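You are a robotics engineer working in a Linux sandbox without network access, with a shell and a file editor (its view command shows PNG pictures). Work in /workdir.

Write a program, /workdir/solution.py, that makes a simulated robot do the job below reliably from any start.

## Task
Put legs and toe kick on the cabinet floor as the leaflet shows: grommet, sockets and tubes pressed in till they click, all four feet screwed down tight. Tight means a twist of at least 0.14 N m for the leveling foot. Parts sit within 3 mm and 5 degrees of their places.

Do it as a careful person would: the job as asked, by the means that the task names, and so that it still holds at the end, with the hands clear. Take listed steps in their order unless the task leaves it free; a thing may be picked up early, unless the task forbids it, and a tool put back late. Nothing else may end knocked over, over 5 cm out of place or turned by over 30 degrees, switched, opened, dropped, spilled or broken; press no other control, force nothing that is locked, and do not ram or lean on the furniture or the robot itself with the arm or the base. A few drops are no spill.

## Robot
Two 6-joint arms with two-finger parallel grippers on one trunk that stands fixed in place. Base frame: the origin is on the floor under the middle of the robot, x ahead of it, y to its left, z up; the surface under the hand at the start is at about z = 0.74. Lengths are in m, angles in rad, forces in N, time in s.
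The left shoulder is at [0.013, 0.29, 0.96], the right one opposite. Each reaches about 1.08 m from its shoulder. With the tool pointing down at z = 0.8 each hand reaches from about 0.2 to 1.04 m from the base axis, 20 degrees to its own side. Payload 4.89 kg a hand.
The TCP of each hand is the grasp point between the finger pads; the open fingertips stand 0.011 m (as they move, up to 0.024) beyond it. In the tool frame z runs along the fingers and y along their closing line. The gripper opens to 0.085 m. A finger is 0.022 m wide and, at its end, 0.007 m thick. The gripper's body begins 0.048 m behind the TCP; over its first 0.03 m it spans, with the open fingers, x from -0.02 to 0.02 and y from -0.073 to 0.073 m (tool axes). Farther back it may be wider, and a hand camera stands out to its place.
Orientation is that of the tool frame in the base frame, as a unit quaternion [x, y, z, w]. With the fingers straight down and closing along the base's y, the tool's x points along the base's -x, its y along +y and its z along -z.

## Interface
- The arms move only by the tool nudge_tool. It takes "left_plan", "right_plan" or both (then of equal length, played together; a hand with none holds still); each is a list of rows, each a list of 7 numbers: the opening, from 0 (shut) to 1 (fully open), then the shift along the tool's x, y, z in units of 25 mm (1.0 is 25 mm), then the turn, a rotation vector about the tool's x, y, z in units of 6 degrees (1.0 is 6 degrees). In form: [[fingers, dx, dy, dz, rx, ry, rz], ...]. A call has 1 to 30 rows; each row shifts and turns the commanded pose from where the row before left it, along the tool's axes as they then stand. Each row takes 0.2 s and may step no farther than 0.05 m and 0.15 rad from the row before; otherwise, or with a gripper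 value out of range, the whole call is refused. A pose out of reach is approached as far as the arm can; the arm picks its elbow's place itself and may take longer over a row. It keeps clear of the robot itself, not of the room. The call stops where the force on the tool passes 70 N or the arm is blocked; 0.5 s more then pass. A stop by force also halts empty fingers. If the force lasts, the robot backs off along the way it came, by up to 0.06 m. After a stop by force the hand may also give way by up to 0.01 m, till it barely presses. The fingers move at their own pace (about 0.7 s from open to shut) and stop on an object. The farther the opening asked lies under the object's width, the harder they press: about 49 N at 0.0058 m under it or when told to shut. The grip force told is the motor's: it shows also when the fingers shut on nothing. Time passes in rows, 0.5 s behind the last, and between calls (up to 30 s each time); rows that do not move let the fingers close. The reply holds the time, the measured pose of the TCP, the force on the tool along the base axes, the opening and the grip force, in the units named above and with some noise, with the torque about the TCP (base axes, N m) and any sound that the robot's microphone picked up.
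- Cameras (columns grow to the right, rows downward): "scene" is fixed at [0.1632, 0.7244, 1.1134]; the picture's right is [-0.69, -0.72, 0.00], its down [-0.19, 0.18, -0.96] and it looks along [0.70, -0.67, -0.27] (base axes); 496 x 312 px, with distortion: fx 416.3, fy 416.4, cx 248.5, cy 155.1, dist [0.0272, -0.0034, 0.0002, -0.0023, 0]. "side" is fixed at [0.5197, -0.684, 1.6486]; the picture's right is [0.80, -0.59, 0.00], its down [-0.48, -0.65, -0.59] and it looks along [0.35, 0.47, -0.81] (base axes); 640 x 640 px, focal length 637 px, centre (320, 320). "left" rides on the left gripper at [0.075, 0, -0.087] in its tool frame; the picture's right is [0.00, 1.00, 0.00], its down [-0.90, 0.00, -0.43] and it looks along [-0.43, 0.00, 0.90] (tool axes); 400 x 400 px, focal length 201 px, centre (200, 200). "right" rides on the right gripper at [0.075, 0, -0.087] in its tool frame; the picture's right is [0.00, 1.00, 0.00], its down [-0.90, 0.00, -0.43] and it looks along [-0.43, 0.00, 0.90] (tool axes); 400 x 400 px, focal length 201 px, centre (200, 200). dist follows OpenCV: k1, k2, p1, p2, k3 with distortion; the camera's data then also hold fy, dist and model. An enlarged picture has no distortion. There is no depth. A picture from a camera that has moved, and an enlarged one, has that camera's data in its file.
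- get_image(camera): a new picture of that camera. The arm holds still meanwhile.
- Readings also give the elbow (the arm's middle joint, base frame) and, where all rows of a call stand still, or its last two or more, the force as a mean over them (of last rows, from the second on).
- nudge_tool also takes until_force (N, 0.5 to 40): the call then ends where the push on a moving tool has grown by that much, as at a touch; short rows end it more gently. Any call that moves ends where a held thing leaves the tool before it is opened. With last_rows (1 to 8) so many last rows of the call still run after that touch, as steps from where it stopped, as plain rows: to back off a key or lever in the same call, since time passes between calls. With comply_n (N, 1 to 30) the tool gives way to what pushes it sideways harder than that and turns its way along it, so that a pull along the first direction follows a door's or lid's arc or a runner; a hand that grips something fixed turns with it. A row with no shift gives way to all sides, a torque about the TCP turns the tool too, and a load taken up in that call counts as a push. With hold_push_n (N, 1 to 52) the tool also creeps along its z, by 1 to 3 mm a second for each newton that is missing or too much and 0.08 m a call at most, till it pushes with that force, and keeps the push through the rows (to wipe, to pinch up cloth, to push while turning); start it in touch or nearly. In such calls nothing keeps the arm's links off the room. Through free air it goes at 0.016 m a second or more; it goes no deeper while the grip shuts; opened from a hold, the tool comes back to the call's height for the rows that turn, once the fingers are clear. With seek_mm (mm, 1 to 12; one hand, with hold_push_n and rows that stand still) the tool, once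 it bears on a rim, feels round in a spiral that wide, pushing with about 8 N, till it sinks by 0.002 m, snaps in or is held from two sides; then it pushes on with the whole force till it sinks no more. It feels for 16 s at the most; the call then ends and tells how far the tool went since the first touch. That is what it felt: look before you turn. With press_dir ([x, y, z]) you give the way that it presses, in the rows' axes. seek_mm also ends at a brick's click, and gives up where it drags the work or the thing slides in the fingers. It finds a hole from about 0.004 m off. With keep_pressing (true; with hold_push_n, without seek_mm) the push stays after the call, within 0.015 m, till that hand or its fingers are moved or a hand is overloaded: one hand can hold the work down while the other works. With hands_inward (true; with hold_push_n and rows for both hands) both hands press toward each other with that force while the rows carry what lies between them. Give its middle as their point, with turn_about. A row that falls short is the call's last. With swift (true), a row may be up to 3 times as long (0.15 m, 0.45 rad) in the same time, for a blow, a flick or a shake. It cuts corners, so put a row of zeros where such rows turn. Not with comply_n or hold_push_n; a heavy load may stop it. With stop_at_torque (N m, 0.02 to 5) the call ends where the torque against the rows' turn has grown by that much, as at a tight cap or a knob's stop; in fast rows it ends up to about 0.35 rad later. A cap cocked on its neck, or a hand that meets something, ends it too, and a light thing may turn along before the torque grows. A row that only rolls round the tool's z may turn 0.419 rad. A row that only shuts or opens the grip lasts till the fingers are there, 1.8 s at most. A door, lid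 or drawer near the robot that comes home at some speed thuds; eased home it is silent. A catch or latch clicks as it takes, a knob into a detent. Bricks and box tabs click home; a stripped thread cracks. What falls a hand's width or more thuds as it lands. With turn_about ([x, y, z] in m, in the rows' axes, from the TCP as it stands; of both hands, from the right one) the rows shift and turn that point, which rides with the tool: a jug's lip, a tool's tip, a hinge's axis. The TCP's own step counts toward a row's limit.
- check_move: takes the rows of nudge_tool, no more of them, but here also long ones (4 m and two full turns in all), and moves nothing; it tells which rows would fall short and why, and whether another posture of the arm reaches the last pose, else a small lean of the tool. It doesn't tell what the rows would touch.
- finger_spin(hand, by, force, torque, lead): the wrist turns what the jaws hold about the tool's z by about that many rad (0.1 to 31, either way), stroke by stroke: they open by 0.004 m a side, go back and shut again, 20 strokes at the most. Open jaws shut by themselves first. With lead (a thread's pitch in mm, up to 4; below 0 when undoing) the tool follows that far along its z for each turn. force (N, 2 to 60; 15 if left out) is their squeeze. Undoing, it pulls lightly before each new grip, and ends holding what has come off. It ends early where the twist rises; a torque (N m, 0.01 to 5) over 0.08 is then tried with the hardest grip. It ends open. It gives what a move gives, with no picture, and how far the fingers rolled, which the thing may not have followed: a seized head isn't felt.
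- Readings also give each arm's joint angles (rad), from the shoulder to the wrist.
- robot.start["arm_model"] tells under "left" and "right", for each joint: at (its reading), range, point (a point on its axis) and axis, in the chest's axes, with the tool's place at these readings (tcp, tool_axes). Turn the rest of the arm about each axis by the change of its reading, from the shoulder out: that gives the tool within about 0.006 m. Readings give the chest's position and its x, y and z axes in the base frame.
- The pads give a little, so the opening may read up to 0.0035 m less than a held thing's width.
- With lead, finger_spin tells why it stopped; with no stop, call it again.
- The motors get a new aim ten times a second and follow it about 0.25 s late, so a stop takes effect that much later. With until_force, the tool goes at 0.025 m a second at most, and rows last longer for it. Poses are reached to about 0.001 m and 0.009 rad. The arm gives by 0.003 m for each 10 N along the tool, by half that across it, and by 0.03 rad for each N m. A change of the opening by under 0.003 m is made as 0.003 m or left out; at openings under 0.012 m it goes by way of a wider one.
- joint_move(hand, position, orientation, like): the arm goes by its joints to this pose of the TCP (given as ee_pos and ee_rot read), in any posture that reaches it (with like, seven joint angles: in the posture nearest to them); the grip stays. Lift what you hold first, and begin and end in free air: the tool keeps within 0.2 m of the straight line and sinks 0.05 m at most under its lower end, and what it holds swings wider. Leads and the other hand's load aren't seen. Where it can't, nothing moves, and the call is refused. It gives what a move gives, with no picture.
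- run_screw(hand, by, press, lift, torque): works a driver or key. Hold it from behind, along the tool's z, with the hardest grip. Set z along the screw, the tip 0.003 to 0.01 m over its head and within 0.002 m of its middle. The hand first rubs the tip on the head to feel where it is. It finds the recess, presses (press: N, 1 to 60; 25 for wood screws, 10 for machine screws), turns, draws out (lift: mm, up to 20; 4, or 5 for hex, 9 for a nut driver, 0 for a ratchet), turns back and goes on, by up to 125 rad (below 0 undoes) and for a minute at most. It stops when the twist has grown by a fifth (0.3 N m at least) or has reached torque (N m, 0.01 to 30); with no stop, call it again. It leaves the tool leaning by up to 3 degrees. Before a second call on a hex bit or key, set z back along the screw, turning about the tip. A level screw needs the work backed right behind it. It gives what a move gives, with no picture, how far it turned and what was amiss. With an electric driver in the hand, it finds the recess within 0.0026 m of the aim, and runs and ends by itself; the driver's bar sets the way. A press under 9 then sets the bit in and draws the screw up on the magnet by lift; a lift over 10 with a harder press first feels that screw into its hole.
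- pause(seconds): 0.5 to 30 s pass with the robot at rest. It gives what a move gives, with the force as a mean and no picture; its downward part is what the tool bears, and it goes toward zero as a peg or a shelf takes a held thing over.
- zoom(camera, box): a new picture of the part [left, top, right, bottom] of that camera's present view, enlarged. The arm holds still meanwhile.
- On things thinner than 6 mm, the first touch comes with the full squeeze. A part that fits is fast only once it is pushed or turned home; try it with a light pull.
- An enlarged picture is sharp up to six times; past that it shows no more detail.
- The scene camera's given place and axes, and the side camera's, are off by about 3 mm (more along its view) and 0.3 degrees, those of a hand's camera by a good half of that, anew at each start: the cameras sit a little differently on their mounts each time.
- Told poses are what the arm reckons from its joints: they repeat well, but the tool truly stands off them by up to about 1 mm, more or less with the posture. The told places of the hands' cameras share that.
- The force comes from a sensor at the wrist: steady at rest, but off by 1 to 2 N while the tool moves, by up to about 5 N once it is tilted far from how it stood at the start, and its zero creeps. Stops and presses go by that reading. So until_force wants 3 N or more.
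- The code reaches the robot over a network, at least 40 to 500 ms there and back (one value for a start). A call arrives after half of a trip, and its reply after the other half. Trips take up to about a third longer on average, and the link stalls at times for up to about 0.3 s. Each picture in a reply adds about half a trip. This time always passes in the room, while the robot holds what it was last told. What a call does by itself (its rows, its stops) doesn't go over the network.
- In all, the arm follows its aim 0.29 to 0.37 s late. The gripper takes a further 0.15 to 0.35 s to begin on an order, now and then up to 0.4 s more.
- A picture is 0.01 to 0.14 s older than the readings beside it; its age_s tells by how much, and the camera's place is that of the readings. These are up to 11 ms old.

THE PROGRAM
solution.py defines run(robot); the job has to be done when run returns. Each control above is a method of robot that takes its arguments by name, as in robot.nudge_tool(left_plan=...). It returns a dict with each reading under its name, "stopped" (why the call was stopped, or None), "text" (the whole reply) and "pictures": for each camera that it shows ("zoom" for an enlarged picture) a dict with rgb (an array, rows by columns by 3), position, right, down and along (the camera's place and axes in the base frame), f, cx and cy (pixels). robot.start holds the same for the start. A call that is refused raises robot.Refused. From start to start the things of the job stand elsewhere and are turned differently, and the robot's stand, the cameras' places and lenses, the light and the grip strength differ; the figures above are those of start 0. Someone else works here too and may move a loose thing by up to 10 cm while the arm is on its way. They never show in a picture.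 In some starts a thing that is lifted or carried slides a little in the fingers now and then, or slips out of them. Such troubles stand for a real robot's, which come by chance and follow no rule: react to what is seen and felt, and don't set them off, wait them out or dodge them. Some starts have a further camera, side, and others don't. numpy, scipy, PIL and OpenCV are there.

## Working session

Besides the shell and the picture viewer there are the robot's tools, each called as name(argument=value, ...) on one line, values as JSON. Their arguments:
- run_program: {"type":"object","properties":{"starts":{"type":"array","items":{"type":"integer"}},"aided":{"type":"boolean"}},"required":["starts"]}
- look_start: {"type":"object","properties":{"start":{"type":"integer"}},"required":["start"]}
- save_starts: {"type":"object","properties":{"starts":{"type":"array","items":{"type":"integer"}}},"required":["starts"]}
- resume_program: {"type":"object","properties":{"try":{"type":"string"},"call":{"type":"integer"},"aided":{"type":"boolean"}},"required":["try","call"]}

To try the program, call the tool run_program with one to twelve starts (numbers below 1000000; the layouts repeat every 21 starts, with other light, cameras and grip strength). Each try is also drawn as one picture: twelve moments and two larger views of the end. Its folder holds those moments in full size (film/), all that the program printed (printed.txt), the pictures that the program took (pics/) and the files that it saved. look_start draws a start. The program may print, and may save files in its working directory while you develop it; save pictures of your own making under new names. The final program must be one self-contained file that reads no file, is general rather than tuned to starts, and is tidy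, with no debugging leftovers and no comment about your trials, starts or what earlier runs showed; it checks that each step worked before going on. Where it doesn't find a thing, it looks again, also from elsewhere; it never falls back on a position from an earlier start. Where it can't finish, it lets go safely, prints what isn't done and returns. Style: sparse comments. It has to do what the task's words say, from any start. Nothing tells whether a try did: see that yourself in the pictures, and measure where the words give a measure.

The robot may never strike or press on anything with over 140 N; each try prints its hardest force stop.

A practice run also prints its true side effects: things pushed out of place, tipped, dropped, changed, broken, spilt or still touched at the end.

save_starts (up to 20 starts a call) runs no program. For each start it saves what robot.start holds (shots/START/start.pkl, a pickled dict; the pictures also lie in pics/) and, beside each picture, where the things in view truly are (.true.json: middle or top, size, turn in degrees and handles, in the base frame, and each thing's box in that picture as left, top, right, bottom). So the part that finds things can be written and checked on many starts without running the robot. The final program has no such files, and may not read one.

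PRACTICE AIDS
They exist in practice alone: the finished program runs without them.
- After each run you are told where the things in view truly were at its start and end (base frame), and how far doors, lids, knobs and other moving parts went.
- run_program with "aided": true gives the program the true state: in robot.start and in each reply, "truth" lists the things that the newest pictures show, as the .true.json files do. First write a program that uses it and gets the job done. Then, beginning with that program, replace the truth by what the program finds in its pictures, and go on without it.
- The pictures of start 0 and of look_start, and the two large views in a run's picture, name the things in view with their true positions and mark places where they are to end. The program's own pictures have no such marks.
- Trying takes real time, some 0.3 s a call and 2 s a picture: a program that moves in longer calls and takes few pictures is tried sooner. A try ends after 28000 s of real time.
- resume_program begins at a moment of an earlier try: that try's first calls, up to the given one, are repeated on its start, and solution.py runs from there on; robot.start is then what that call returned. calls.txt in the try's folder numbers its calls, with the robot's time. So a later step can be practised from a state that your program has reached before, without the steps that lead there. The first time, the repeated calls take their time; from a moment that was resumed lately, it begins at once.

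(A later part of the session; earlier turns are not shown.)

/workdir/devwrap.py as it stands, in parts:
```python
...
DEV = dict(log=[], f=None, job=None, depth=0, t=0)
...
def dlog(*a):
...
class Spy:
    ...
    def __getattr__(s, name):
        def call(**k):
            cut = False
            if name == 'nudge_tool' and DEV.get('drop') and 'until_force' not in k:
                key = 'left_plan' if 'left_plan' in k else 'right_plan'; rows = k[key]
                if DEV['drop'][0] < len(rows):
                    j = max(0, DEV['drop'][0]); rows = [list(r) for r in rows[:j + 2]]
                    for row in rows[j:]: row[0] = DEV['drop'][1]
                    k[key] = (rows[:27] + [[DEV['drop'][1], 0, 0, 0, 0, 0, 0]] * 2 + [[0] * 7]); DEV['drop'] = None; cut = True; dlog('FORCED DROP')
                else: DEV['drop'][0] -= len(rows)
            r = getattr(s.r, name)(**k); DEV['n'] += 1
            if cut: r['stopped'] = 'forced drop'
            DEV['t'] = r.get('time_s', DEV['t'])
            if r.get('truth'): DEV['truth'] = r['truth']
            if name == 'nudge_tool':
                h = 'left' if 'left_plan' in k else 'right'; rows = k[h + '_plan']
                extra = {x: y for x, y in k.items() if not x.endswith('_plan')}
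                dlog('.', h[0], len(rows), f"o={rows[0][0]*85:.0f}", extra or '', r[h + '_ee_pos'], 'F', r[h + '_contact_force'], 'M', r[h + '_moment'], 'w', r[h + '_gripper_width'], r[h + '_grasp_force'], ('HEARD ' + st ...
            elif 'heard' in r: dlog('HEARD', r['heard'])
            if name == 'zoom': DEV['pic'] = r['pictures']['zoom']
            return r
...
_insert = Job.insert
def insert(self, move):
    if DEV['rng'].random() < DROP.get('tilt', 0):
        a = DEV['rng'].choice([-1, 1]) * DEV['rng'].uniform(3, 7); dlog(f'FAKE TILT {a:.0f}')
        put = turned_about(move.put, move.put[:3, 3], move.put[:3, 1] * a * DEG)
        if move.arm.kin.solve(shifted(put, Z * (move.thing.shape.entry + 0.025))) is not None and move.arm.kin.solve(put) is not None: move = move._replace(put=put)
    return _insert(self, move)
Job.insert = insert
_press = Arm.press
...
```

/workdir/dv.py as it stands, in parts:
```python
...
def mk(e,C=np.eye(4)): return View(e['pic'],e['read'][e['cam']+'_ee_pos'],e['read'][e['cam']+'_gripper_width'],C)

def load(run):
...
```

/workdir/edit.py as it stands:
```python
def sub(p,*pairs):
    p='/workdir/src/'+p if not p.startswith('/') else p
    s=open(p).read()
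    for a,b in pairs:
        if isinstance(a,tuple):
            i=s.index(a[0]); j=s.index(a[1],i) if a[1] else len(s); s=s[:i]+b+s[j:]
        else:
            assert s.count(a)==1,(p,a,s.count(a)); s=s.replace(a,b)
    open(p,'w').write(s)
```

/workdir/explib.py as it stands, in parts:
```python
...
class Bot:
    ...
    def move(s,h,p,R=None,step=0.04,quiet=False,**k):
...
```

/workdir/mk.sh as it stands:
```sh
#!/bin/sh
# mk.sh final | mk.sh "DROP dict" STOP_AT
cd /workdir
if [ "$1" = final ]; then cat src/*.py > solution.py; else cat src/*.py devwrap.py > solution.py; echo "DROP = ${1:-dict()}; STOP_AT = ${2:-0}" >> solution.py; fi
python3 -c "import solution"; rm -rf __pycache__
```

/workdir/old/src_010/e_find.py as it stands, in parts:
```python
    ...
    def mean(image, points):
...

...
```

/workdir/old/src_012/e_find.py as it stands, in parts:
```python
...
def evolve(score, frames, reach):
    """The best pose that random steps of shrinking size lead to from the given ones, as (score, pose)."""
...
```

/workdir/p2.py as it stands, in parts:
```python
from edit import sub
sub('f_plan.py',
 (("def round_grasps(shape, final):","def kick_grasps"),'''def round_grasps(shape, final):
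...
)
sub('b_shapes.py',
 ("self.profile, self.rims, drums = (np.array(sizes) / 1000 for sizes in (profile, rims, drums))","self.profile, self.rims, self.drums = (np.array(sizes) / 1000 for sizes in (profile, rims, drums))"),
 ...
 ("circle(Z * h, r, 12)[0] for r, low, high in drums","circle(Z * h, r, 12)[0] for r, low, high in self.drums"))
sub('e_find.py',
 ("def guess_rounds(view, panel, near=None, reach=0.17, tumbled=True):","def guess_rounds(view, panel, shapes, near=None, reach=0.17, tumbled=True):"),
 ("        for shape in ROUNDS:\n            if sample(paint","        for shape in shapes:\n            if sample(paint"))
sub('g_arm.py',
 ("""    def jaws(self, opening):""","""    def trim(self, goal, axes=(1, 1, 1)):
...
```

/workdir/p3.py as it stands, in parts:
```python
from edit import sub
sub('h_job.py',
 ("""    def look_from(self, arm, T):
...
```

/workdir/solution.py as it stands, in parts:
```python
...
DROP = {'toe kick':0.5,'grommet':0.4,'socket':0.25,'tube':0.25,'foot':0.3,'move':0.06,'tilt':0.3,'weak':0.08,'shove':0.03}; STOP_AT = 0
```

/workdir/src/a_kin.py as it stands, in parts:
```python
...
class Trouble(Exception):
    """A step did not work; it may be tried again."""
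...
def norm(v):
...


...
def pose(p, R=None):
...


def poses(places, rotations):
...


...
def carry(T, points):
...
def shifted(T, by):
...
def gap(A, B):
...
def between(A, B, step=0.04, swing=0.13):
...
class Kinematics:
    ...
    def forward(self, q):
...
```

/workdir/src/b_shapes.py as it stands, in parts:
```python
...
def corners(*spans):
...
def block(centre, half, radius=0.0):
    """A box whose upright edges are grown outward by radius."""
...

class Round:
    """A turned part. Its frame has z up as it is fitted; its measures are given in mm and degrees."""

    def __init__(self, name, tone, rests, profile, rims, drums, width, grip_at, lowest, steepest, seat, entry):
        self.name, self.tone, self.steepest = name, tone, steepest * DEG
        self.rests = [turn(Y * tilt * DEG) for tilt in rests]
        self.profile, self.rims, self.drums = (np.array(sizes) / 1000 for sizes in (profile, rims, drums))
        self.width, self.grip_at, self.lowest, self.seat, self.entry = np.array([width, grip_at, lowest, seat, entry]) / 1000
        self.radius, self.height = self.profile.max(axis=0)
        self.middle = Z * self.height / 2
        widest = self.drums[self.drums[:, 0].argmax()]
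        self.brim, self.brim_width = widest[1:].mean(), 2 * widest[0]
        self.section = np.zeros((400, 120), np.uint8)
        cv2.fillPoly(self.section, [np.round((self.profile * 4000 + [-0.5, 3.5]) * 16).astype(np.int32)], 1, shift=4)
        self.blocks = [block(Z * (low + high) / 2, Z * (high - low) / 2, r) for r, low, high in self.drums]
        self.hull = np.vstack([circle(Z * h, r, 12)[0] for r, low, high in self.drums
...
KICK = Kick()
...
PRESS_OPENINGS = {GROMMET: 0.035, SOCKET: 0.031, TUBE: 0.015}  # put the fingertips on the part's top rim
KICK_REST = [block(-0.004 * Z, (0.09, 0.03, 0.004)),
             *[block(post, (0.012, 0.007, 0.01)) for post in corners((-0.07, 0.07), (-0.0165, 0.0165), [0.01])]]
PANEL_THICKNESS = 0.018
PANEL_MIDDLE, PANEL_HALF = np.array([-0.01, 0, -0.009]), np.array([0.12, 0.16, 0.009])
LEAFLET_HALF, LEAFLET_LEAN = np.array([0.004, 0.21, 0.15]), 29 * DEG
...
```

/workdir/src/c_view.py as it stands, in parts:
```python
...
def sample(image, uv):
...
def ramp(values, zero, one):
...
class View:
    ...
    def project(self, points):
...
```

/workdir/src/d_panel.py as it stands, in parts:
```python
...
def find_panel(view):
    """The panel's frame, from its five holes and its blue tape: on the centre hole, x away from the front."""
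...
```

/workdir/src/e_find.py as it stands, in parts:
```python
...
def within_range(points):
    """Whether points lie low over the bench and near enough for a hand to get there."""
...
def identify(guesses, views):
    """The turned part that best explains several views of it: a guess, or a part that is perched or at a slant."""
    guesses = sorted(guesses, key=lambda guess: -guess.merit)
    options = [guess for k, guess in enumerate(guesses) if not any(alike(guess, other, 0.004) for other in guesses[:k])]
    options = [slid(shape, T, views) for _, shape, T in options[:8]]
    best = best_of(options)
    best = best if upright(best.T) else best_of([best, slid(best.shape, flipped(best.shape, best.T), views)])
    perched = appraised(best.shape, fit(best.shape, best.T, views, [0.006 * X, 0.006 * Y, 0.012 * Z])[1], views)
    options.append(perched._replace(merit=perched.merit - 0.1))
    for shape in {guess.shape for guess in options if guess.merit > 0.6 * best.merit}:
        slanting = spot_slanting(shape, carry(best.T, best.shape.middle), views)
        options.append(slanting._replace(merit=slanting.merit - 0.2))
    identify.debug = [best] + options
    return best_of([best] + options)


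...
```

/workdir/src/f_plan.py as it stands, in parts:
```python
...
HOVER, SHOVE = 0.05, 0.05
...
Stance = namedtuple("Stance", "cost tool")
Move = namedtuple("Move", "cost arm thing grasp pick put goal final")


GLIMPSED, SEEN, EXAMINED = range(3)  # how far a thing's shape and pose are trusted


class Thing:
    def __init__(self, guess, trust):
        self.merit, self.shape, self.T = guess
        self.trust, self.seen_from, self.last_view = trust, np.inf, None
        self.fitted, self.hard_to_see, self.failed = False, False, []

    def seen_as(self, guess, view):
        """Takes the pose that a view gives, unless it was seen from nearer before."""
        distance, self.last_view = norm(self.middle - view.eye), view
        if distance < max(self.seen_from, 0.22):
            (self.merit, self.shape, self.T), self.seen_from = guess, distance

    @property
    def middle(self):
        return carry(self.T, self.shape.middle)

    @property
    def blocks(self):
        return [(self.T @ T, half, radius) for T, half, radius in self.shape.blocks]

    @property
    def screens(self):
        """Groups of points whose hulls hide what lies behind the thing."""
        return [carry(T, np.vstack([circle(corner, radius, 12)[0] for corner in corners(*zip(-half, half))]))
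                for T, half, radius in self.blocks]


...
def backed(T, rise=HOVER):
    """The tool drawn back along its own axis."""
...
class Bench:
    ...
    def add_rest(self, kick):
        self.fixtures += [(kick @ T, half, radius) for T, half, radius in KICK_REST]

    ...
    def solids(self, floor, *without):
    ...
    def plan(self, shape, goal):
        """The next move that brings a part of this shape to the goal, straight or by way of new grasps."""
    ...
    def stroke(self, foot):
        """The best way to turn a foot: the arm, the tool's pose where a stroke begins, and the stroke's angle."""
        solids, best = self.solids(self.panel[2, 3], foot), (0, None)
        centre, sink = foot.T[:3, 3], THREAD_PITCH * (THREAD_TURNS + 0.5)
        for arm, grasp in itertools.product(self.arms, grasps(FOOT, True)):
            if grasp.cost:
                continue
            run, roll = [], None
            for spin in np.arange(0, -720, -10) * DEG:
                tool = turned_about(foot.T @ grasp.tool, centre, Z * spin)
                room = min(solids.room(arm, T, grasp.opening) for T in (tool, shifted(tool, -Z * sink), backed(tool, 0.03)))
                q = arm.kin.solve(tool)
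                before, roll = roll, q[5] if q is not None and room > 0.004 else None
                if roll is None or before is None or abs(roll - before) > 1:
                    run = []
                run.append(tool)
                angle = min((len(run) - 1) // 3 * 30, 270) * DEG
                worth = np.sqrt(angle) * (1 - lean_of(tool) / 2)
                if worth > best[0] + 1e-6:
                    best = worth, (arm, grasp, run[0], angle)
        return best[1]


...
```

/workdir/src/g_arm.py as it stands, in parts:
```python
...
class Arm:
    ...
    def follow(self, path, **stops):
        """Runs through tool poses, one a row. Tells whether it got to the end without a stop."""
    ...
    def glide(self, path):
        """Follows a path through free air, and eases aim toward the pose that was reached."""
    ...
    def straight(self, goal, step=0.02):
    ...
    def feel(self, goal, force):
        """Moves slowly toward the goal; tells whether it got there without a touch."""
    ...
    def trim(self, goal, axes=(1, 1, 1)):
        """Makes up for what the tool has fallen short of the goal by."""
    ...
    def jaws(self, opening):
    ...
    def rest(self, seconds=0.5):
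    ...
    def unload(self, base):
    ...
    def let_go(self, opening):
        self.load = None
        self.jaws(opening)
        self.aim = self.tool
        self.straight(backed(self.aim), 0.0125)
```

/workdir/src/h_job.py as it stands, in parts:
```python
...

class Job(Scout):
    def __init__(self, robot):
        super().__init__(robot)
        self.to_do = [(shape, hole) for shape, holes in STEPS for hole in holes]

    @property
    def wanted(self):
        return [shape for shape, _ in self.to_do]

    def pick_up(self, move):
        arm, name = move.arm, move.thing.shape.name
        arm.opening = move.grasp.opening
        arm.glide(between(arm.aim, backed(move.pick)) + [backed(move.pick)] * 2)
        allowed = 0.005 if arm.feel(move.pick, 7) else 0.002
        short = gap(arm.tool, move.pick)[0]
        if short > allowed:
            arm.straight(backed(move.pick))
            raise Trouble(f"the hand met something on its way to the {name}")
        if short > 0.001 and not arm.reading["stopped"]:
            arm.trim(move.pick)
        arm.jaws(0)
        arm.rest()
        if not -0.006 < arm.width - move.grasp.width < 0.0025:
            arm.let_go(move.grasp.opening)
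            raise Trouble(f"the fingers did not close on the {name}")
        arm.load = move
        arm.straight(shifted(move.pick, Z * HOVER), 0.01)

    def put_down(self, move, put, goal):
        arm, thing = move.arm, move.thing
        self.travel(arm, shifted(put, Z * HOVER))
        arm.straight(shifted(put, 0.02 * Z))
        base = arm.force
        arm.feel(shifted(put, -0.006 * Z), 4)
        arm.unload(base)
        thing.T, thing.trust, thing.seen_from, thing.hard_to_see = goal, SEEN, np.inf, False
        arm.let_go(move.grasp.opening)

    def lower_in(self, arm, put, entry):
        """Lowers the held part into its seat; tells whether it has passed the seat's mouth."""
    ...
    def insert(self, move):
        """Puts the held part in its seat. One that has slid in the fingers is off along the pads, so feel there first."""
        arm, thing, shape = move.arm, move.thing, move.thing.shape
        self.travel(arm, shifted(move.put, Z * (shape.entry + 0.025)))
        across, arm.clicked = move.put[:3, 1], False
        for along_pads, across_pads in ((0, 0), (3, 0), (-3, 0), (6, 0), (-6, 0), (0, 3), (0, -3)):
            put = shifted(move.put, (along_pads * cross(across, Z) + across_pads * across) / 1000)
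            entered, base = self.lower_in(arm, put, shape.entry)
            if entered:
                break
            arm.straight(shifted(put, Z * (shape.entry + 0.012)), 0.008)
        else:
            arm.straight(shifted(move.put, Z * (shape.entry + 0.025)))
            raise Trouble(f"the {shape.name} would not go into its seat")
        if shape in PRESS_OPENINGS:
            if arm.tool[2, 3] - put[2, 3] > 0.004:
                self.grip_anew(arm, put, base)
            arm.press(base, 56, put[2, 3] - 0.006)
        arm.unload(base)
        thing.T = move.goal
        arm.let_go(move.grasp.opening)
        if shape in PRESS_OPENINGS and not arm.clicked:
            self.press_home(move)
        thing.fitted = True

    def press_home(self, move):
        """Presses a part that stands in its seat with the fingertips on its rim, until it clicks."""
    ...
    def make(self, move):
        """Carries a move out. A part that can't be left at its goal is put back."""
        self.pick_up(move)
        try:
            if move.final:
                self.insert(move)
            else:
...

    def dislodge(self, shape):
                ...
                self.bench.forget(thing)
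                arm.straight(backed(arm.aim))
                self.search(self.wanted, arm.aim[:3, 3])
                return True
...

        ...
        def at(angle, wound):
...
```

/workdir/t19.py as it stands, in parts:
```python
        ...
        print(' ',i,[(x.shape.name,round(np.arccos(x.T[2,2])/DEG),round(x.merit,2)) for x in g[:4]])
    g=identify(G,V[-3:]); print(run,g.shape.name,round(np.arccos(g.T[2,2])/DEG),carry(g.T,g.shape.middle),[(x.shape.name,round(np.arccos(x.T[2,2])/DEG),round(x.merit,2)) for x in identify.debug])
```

```bash
cd /workdir && python3 - <<'E'
from edit import sub
sub('g_arm.py',
("""        self.straight(backed(self.aim), 0.0125)
""","""        self.withdraw(backed(self.aim))

    def withdraw(self, goal):
        \"\"\"Draws the empty hand away. A call may end early where the fingers come off what they pressed on.\"\"\"
        if not self.follow(between(self.aim, goal, 0.0125)):
            self.straight(goal, 0.0125)
"""))
sub('h_job.py',
(("    def pick_up(self, move):","    def put_down"),
'''    def pick_up(self, move):
        """Grips and lifts a part. One that holds fast against a light pull is left; in its seat it has clicked home."""
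        arm, thing, name = move.arm, move.thing, move.thing.shape.name
        arm.opening = move.grasp.opening
        arm.glide(between(arm.aim, backed(move.pick)) + [backed(move.pick)] * 2)
        base = arm.force
        allowed = 0.005 if arm.feel(move.pick, 7) else 0.002
        short = gap(arm.tool, move.pick)[0]
        if short > allowed:
            arm.withdraw(backed(move.pick))
            raise Trouble(f"the hand met something on its way to the {name}")
        if short > 0.001 and not arm.reading["stopped"]:
            arm.trim(move.pick)
        arm.jaws(0)
        arm.rest()
        if not -0.006 < arm.width - move.grasp.width < 0.0025:
            arm.let_go(move.grasp.opening)
            raise Trouble(f"the fingers did not close on the {name}")
        arm.load, gripped = move, arm.aim
        arm.follow(between(gripped, shifted(gripped, 0.008 * Z), 0.004))
        if (base - arm.force)[2] > (7.5 if thing.shape is KICK else 3.5):
            arm.follow(between(arm.aim, gripped, 0.004))
            thing.fitted = move.final and norm((thing.T - move.goal)[:3, 3]) < 0.005
            arm.let_go(move.grasp.opening)
            raise Trouble(f"the {name} is held fast")
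        arm.straight(shifted(move.pick, Z * HOVER), 0.01)

'''),
("""        thing.T = move.goal
        arm.let_go(move.grasp.opening)
        if shape in PRESS_OPENINGS and not arm.clicked:
            self.press_home(move)
        thing.fitted = True
""","""        thing.T, thing.fitted = move.goal, arm.clicked or shape not in PRESS_OPENINGS
        arm.let_go(move.grasp.opening)
        if not thing.fitted:
            self.press_home(move)
"""),
("""        arm.unload(base)
        arm.straight(shifted(tool, 0.03 * Z))
        if not arm.clicked:
""","""        arm.unload(base)
        move.thing.fitted = arm.clicked
        arm.withdraw(shifted(tool, 0.03 * Z))
        if not arm.clicked:
"""),
("""        self.pick_up(move)
        try:
""","""        try:
            self.pick_up(move)
"""),
("arm.straight(backed(arm.aim))\n","arm.withdraw(backed(arm.aim))\n"))
E
grep -c GRIP_ANEW runs/015_start*/trace.txt | cut -d: -f2 | tr '\n' ' '; grep -h -A9 GRIP_ANEW runs/015_start*/trace.txt | grep "GRIP\|HEARD\|= insert\|until" | cut -c9-150 | head -24; grep -h "HEARD.*snap" runs/01[345]*/trace.txt | sed 's/.*HEARD//' | cut -c1-28 | sort | uniq -c | sort -rn | head -5
```

```text
1 1 0 0 0 0 1 2 3 2 0 1 #424]   GRIP_ANEW 
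#427]     . r 2 o=36 {'until_force': 5} [0.7542, 0.0558, 0.8206] F [2.1, -1.1, 2.9] M [-0.04, 0.47, 0.24] w 0.036 0.1  
#391]   GRIP_ANEW 
#394]     . r 2 o=36 {'until_force': 5} [0.7571, -0.2171, 0.8185] F [-0.4, -1.0, 0.7] M [0.06, 0.04, 0.18] w 0.0361 0.1  
#398]   . r 3 o=0  [0.7571, -0.2172, 0.8171] F [-2.2, -2.6, 21.7] M [0.12, 0.08, 0.13] w 0.0291 38.1 HEARD snap 
#401] = insert clicked=True
#257]   GRIP_ANEW 
#260]     . r 2 o=48 {'until_force': 5} [0.8203, 0.1148, 0.7917] F [-0.1, 0.1, -1.4] M [0.01, 0.02, 0.01] w 0.0483 0.1  
#266]   . r 3 o=0  [0.8206, 0.1155, 0.7905] F [-9.2, -5.7, 31.7] M [-0.15, 0.25, 0.06] w 0.0405 41.2 HEARD snap 
#426]   GRIP_ANEW 
#429]     . r 2 o=48 {'until_force': 5} [0.82, 0.0645, 0.7903] F [0.3, 0.0, 0.3] M [-0.02, 0.06, 0.0] w 0.0476 0.0  
#436]   . r 3 o=0  [0.8205, 0.065, 0.7874] F [-8.3, -6.2, 40.4] M [-0.07, 0.34, -0.16] w 0.0401 41.6 HEARD snap 
#656]   GRIP_ANEW 
#659]     . r 2 o=36 {'until_force': 5} [0.8092, -0.1669, 0.8226] F [-2.3, -2.4, 0.3] M [0.3, -0.13, 0.19] w 0.0364 0.1  
#664]   . r 3 o=0  [0.8091, -0.1676, 0.8207] F [-3.2, -3.9, 28.2] M [0.39, -0.21, 0.14] w 0.0299 43.3 HEARD snap 
#169]   GRIP_ANEW 
#172]     . l 1 o=48 {'until_force': 5} [0.8972, 0.0654, 0.7926] F [1.6, 0.6, 0.5] M [-0.06, 0.2, -0.03] w 0.0486 0.9  
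#178]   . l 3 o=0  [0.897, 0.065, 0.7906] F [-8.9, 3.5, 33.0] M [0.09, 0.35, 0.01] w 0.0399 41.2 HEARD snap 
#377]   GRIP_ANEW 
#380]     . r 1 o=36 {'until_force': 5} [0.8857, -0.1736, 0.819] F [0.9, 0.9, -1.8] M [0.08, -0.11, -0.04] w 0.0361 0.0  
#385]   . r 3 o=0  [0.8851, -0.1742, 0.8174] F [-0.7, 1.2, 24.2] M [0.37, -0.3, -0.03] w 0.03 41.4 HEARD snap 
#488]   GRIP_ANEW 
#491]     . r 1 o=36 {'until_force': 5} [0.76, -0.1679, 0.817] F [0.8, 0.2, -2.3] M [0.04, -0.13, -0.02] w 0.0361 0.0  
#495]   . r 3 o=0  [0.7608, -0.1675, 0.8176] F [0.7, -0.2, 17.4] M [0.0, -0.09, -0.01] w 0.0293 41.5 HEARD snap 
    296  snap 
      1  snap stopped in row 5 (righ
      1  snap stopped in row 3 (righ
```

```bash
cd /workdir && python3 - <<'E'
from edit import sub
sub('e_find.py',("    identify.debug = [best] + options\n",""))
sub('h_job.py',("(7.5 if thing.shape is KICK else 3.5)","(9 if thing.shape is KICK else 3.5)"))
E
sed -i 's/,\[(x.shape.name,round(np.arccos(x.T\[2,2\])\/DEG),round(x.merit,2)) for x in identify.debug\])/)/' t19.py; ./mk.sh final; python3 fake.py | cut -c1-220; python3 - <<'E'
import re
for i,l in enumerate(open('/workdir/solution.py'),1):
    if len(l)>121: print(i,l.rstrip())
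E
```

```text
undefined set()
unused {'_'}
attrs never read set()
attrs unknown {'_replace'}
long lines [164, 203, 241, 328, 528, 778, 783, 1015, 1186, 1544, 1565, 1660]
164         return [self.forward(q) for a, b in zip(joints, joints[1:]) for q in np.linspace(a, b, 2 + int(norm(b - a) / 0.018))]
203         self.width, self.grip_at, self.lowest, self.seat, self.entry = np.array([width, grip_at, lowest, seat, entry]) / 1000
241     blocks = [block(middle, vertices[-1] - middle), block(rings[0], Z * ring_half, rim), block(rings[1], Z * ring_half, rim)]
328     side = np.vstack([corners((-0.008, 0, 0.008), (y + 0.002, y + 0.005), tip - np.array([0.003, 0.012, 0.024]), [0.003]),
528             tape, bare = [sample(view.tint, view.project(carry(T, corners([x], np.linspace(-0.04, 0.04, 9), [0])))).mean()
778     weights = (np.float64(ramp(paleness - cv2.blur(paleness, (21, 21)), 0, 1)) ** 6 * within_range(grid)).ravel() + 1e-12
783         found.append(evolve(likeness, poses(places, Rotation.from_euler("ZYX", angles)), [0.01, 0.01, 0.01, 0.15, 0.07, 0.07]))
1015             jig = [self.panel @ pose(PANEL_MIDDLE + corner - 0.001 * Z) for corner in corners((-0.107, 0.107), (-0.147, 0.147), [0])]
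1186                 room = min(solids.room(arm, T, grasp.opening) for T in (tool, shifted(tool, -Z * sink), backed(tool, 0.03)))
1544         """Looks at a part once more on the way to it. Gives the pose to take it from, or None if it needs a new plan."""
1565         room = min(solids.room(arm, T, move.grasp.opening) for T in (pick, backed(pick, 0.02), shifted(pick, Z * HOVER)))
1660         """Puts the held part in its seat. One that has slid in the fingers is off along the pads, so feel there first."""
```

```bash
cd /workdir && python3 - <<'E'
from edit import sub
sub('a_kin.py',("""        return [self.forward(q) for a, b in zip(joints, joints[1:]) for q in np.linspace(a, b, 2 + int(norm(b - a) / 0.018))]
""","""        return [self.forward(q) for a, b in zip(joints, joints[1:])
                for q in np.linspace(a, b, 2 + int(norm(b - a) / 0.018))]
"""))
sub('b_shapes.py',
("""    \"\"\"A turned part. Its frame has z up as it is fitted; its measures are given in mm and degrees.\"\"\"
""","""    \"\"\"A turned part. Its frame has z up as it is fitted; its measures are given in mm and degrees.

    profile and rims are (radius, height) points, drums (radius, bottom, top) and rests the tilts it can lie at.
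    It is gripped where it has its width, at the height grip_at, with no finger below lowest and a lean up to
    steepest. Fitted, its bottom is seat above the panel, having gone entry deep into what takes it.
    \"\"\"
"""),
("""        self.width, self.grip_at, self.lowest, self.seat, self.entry = np.array([width, grip_at, lowest, seat, entry]) / 1000
""","""        self.width, self.grip_at, self.lowest = width / 1000, grip_at / 1000, lowest / 1000
        self.seat, self.entry = seat / 1000, entry / 1000
"""),
("""    blocks = [block(middle, vertices[-1] - middle), block(rings[0], Z * ring_half, rim), block(rings[1], Z * ring_half, rim)]
""","""    blocks = [block(middle, vertices[-1] - middle),
              block(rings[0], Z * ring_half, rim), block(rings[1], Z * ring_half, rim)]
"""),
("""    side = np.vstack([corners((-0.008, 0, 0.008), (y + 0.002, y + 0.005), tip - np.array([0.003, 0.012, 0.024]), [0.003]),
                      corners([0], [y + 0.006], tip - np.array([0.018, 0.03]), [0.011]),
                      [[0, y + 0.016, tip - 0.052, 0.022], [0, y / 2 + 0.033, -0.066, 0.024], [0, 0.02, -0.07, 0.024]]])
""","""    pad = corners((-0.008, 0, 0.008), (y + 0.002, y + 0.005), tip - np.array([0.003, 0.012, 0.024]), [0.003])
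    finger = corners([0], [y + 0.006], tip - np.array([0.018, 0.03]), [0.011])
    links = [[0, y + 0.016, tip - 0.052, 0.022], [0, y / 2 + 0.033, -0.066, 0.024], [0, 0.02, -0.07, 0.024]]
    side = np.vstack([pad, finger, links])
"""),
("""PANEL_THICKNESS = 0.018
""","""JIG = [block(corner, (0.036, 0.036, 0.008)) for corner in corners((-0.117, 0.097), (-0.147, 0.147), [-0.01])]
PANEL_THICKNESS = 0.018
"""))
sub('d_panel.py',("""            tape, bare = [sample(view.tint, view.project(carry(T, corners([x], np.linspace(-0.04, 0.04, 9), [0])))).mean()
                          for x in (-0.116, -0.07)]
""","""            strips = corners((-0.116, -0.07), np.linspace(-0.04, 0.04, 9), [0]).reshape(2, 9, 3)
            tape, bare = sample(view.tint, view.project(carry(T, strips))).mean(axis=1)
"""))
sub('e_find.py',("""    weights = (np.float64(ramp(paleness - cv2.blur(paleness, (21, 21)), 0, 1)) ** 6 * within_range(grid)).ravel() + 1e-12
""","""    standing_out = np.float64(ramp(paleness - cv2.blur(paleness, (21, 21)), 0, 1))
    weights = (standing_out ** 6 * within_range(grid)).ravel() + 1e-12
"""),
("""        found.append(evolve(likeness, poses(places, Rotation.from_euler("ZYX", angles)), [0.01, 0.01, 0.01, 0.15, 0.07, 0.07]))
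""","""        frames = poses(places, Rotation.from_euler("ZYX", angles))
        found.append(evolve(likeness, frames, [0.01, 0.01, 0.01, 0.15, 0.07, 0.07]))
"""))
sub('f_plan.py',
("""            jig = [self.panel @ pose(PANEL_MIDDLE + corner - 0.001 * Z) for corner in corners((-0.107, 0.107), (-0.147, 0.147), [0])]
            blocks += [(self.panel @ pose(PANEL_MIDDLE), PANEL_HALF, 0)] + [(T, (0.036, 0.036, 0.008), 0) for T in jig]
""","""            blocks += placed(self.panel, [block(PANEL_MIDDLE, PANEL_HALF), *JIG])
"""),
("""        return [(self.T @ T, half, radius) for T, half, radius in self.shape.blocks]
""","""        return placed(self.T, self.shape.blocks)
"""),
("""[(kick @ T, half, radius) for T, half, radius in KICK_REST]""","placed(kick, KICK_REST)"),
("""                room = min(solids.room(arm, T, grasp.opening) for T in (tool, shifted(tool, -Z * sink), backed(tool, 0.03)))
""","""                passed = tool, shifted(tool, -Z * sink), backed(tool, 0.03)
                room = min(solids.room(arm, T, grasp.opening) for T in passed)
"""),
("""Move = namedtuple("Move", "cost arm thing grasp pick put goal final")


GLIMPSED""","""Move = namedtuple("Move", "cost arm thing grasp pick put goal final")
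GLIMPSED"""),
("""class Thing:
""","""class Thing:
    \"\"\"A part as it is believed to lie.\"\"\"

"""),
('''where a stroke begins, and the stroke's angle."""''','''where a stroke begins, and its angle."""'''),
("the arm, the tool's pose where","the arm, the grasp, the pose where"))
sub('b_shapes.py',("""class Round:""","""def placed(frame, blocks):
    return [(frame @ T, half, radius) for T, half, radius in blocks]


class Round:"""))
sub('h_job.py',
("Gives the pose to take it from, or None if it needs a new plan.","Gives the pose to take it from, or None to plan anew."),
("""        room = min(solids.room(arm, T, move.grasp.opening) for T in (pick, backed(pick, 0.02), shifted(pick, Z * HOVER)))
        return pick if room > 0.0015 else None
""","""        passed = pick, backed(pick, 0.02), shifted(pick, Z * HOVER)
        return pick if all(solids.room(arm, T, move.grasp.opening) > 0.0015 for T in passed) else None
"""),
("One that has slid in the fingers is off along the pads, so feel there first.","It may have slid along the pads, so a miss is felt for there first."),
("""class Job(Scout):
""","""class Job(Scout):
    \"\"\"Fits the parts in the leaflet's order.\"\"\"

"""))
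E
./mk.sh final; python3 fake.py | cut -c1-220; timeout 300 python3 t24.py 015_start14 2>&1 | cut -c1-210 | head -8; python3 - <<'E'
import sys; sys.path.insert(0,'/workdir')
from dv import *
L=load('015_start14'); print(find_panel(mk(L[2]))[:3,3], L[-1]['panel'][:3,3])
E
```

```text
undefined set()
unused {'_'}
attrs never read set()
attrs unknown {'_replace'}
long lines []
start14 socket 1 n21 zmean 10.0 max 10.2 step 0.026 0.027 0.03s | n22 zmean 8.9 max 9.6 step 0.026 0.027 0.07s | n26 zmean 20.9 max 29.0 step 0.042 0.039
start14 socket 4 n19 zmean 11.2 max 12.0 step 0.026 0.019 0.06s | n18 zmean 9.5 max 11.7 step 0.025 0.019 0.07s | n20 zmean 21.5 max 29.0 step 0.042 0.032
start14 tube 2 n28 zmean 12.9 max 15.2 step 0.026 0.140 0.17s | n24 zmean 10.4 max 12.7 step 0.026 0.139 0.15s | n16 zmean 18.3 max 29.0 step 0.041 0.138
start14 tube 4 n7 zmean 8.4 max 8.6 step 0.026 0.076 0.01s | n11 zmean 8.5 max 8.6 step 0.026 0.076 0.03s | n18 zmean 19.9 max 29.0 step 0.041 0.058
start14 toe kick 0 n23 zmean 19.3 max 20.5 step 0.024 0.126 0.10s | n21 zmean 19.9 max 21.9 step 0.025 0.134 0.14s | n17 zmean 22.2 max 29.0 step 0.042 0.008
start14 foot 1 n17 zmean 14.5 max 17.0 step 0.024 0.016 0.18s | n19 zmean 12.5 max 17.4 step 0.025 0.015 0.14s | n17 zmean 19.7 max 29.0 step 0.041 0.022
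start14 foot 4 n27 zmean 12.3 max 16.1 step 0.025 0.140 0.14s | n21 zmean 9.3 max 10.6 step 0.023 0.140 0.10s | n19 zmean 20.3 max 29.0 step 0.041 0.140
[ 0.834 -0.05   0.758] [ 0.8353 -0.0502  0.7577]
```

```bash
cd /workdir && python3 - <<'E'
from edit import sub
sub('/workdir/devwrap.py',
("    return _insert(self, move)\n","""    DEV['deaf'] = move.thing.shape in PRESS_OPENINGS and DEV['rng'].random() < DROP.get('deaf', 0)
    if DEV['deaf']: dlog('FAKE DEAF')
    try: return _insert(self, move)
    finally: DEV['deaf'] = False
"""),
("            if name == 'zoom':","            if DEV.get('deaf'): r.pop('heard', None)\n            if name == 'zoom':"))
E
./mk.sh "{'deaf':0.04}"
```

```text
(no output)
```

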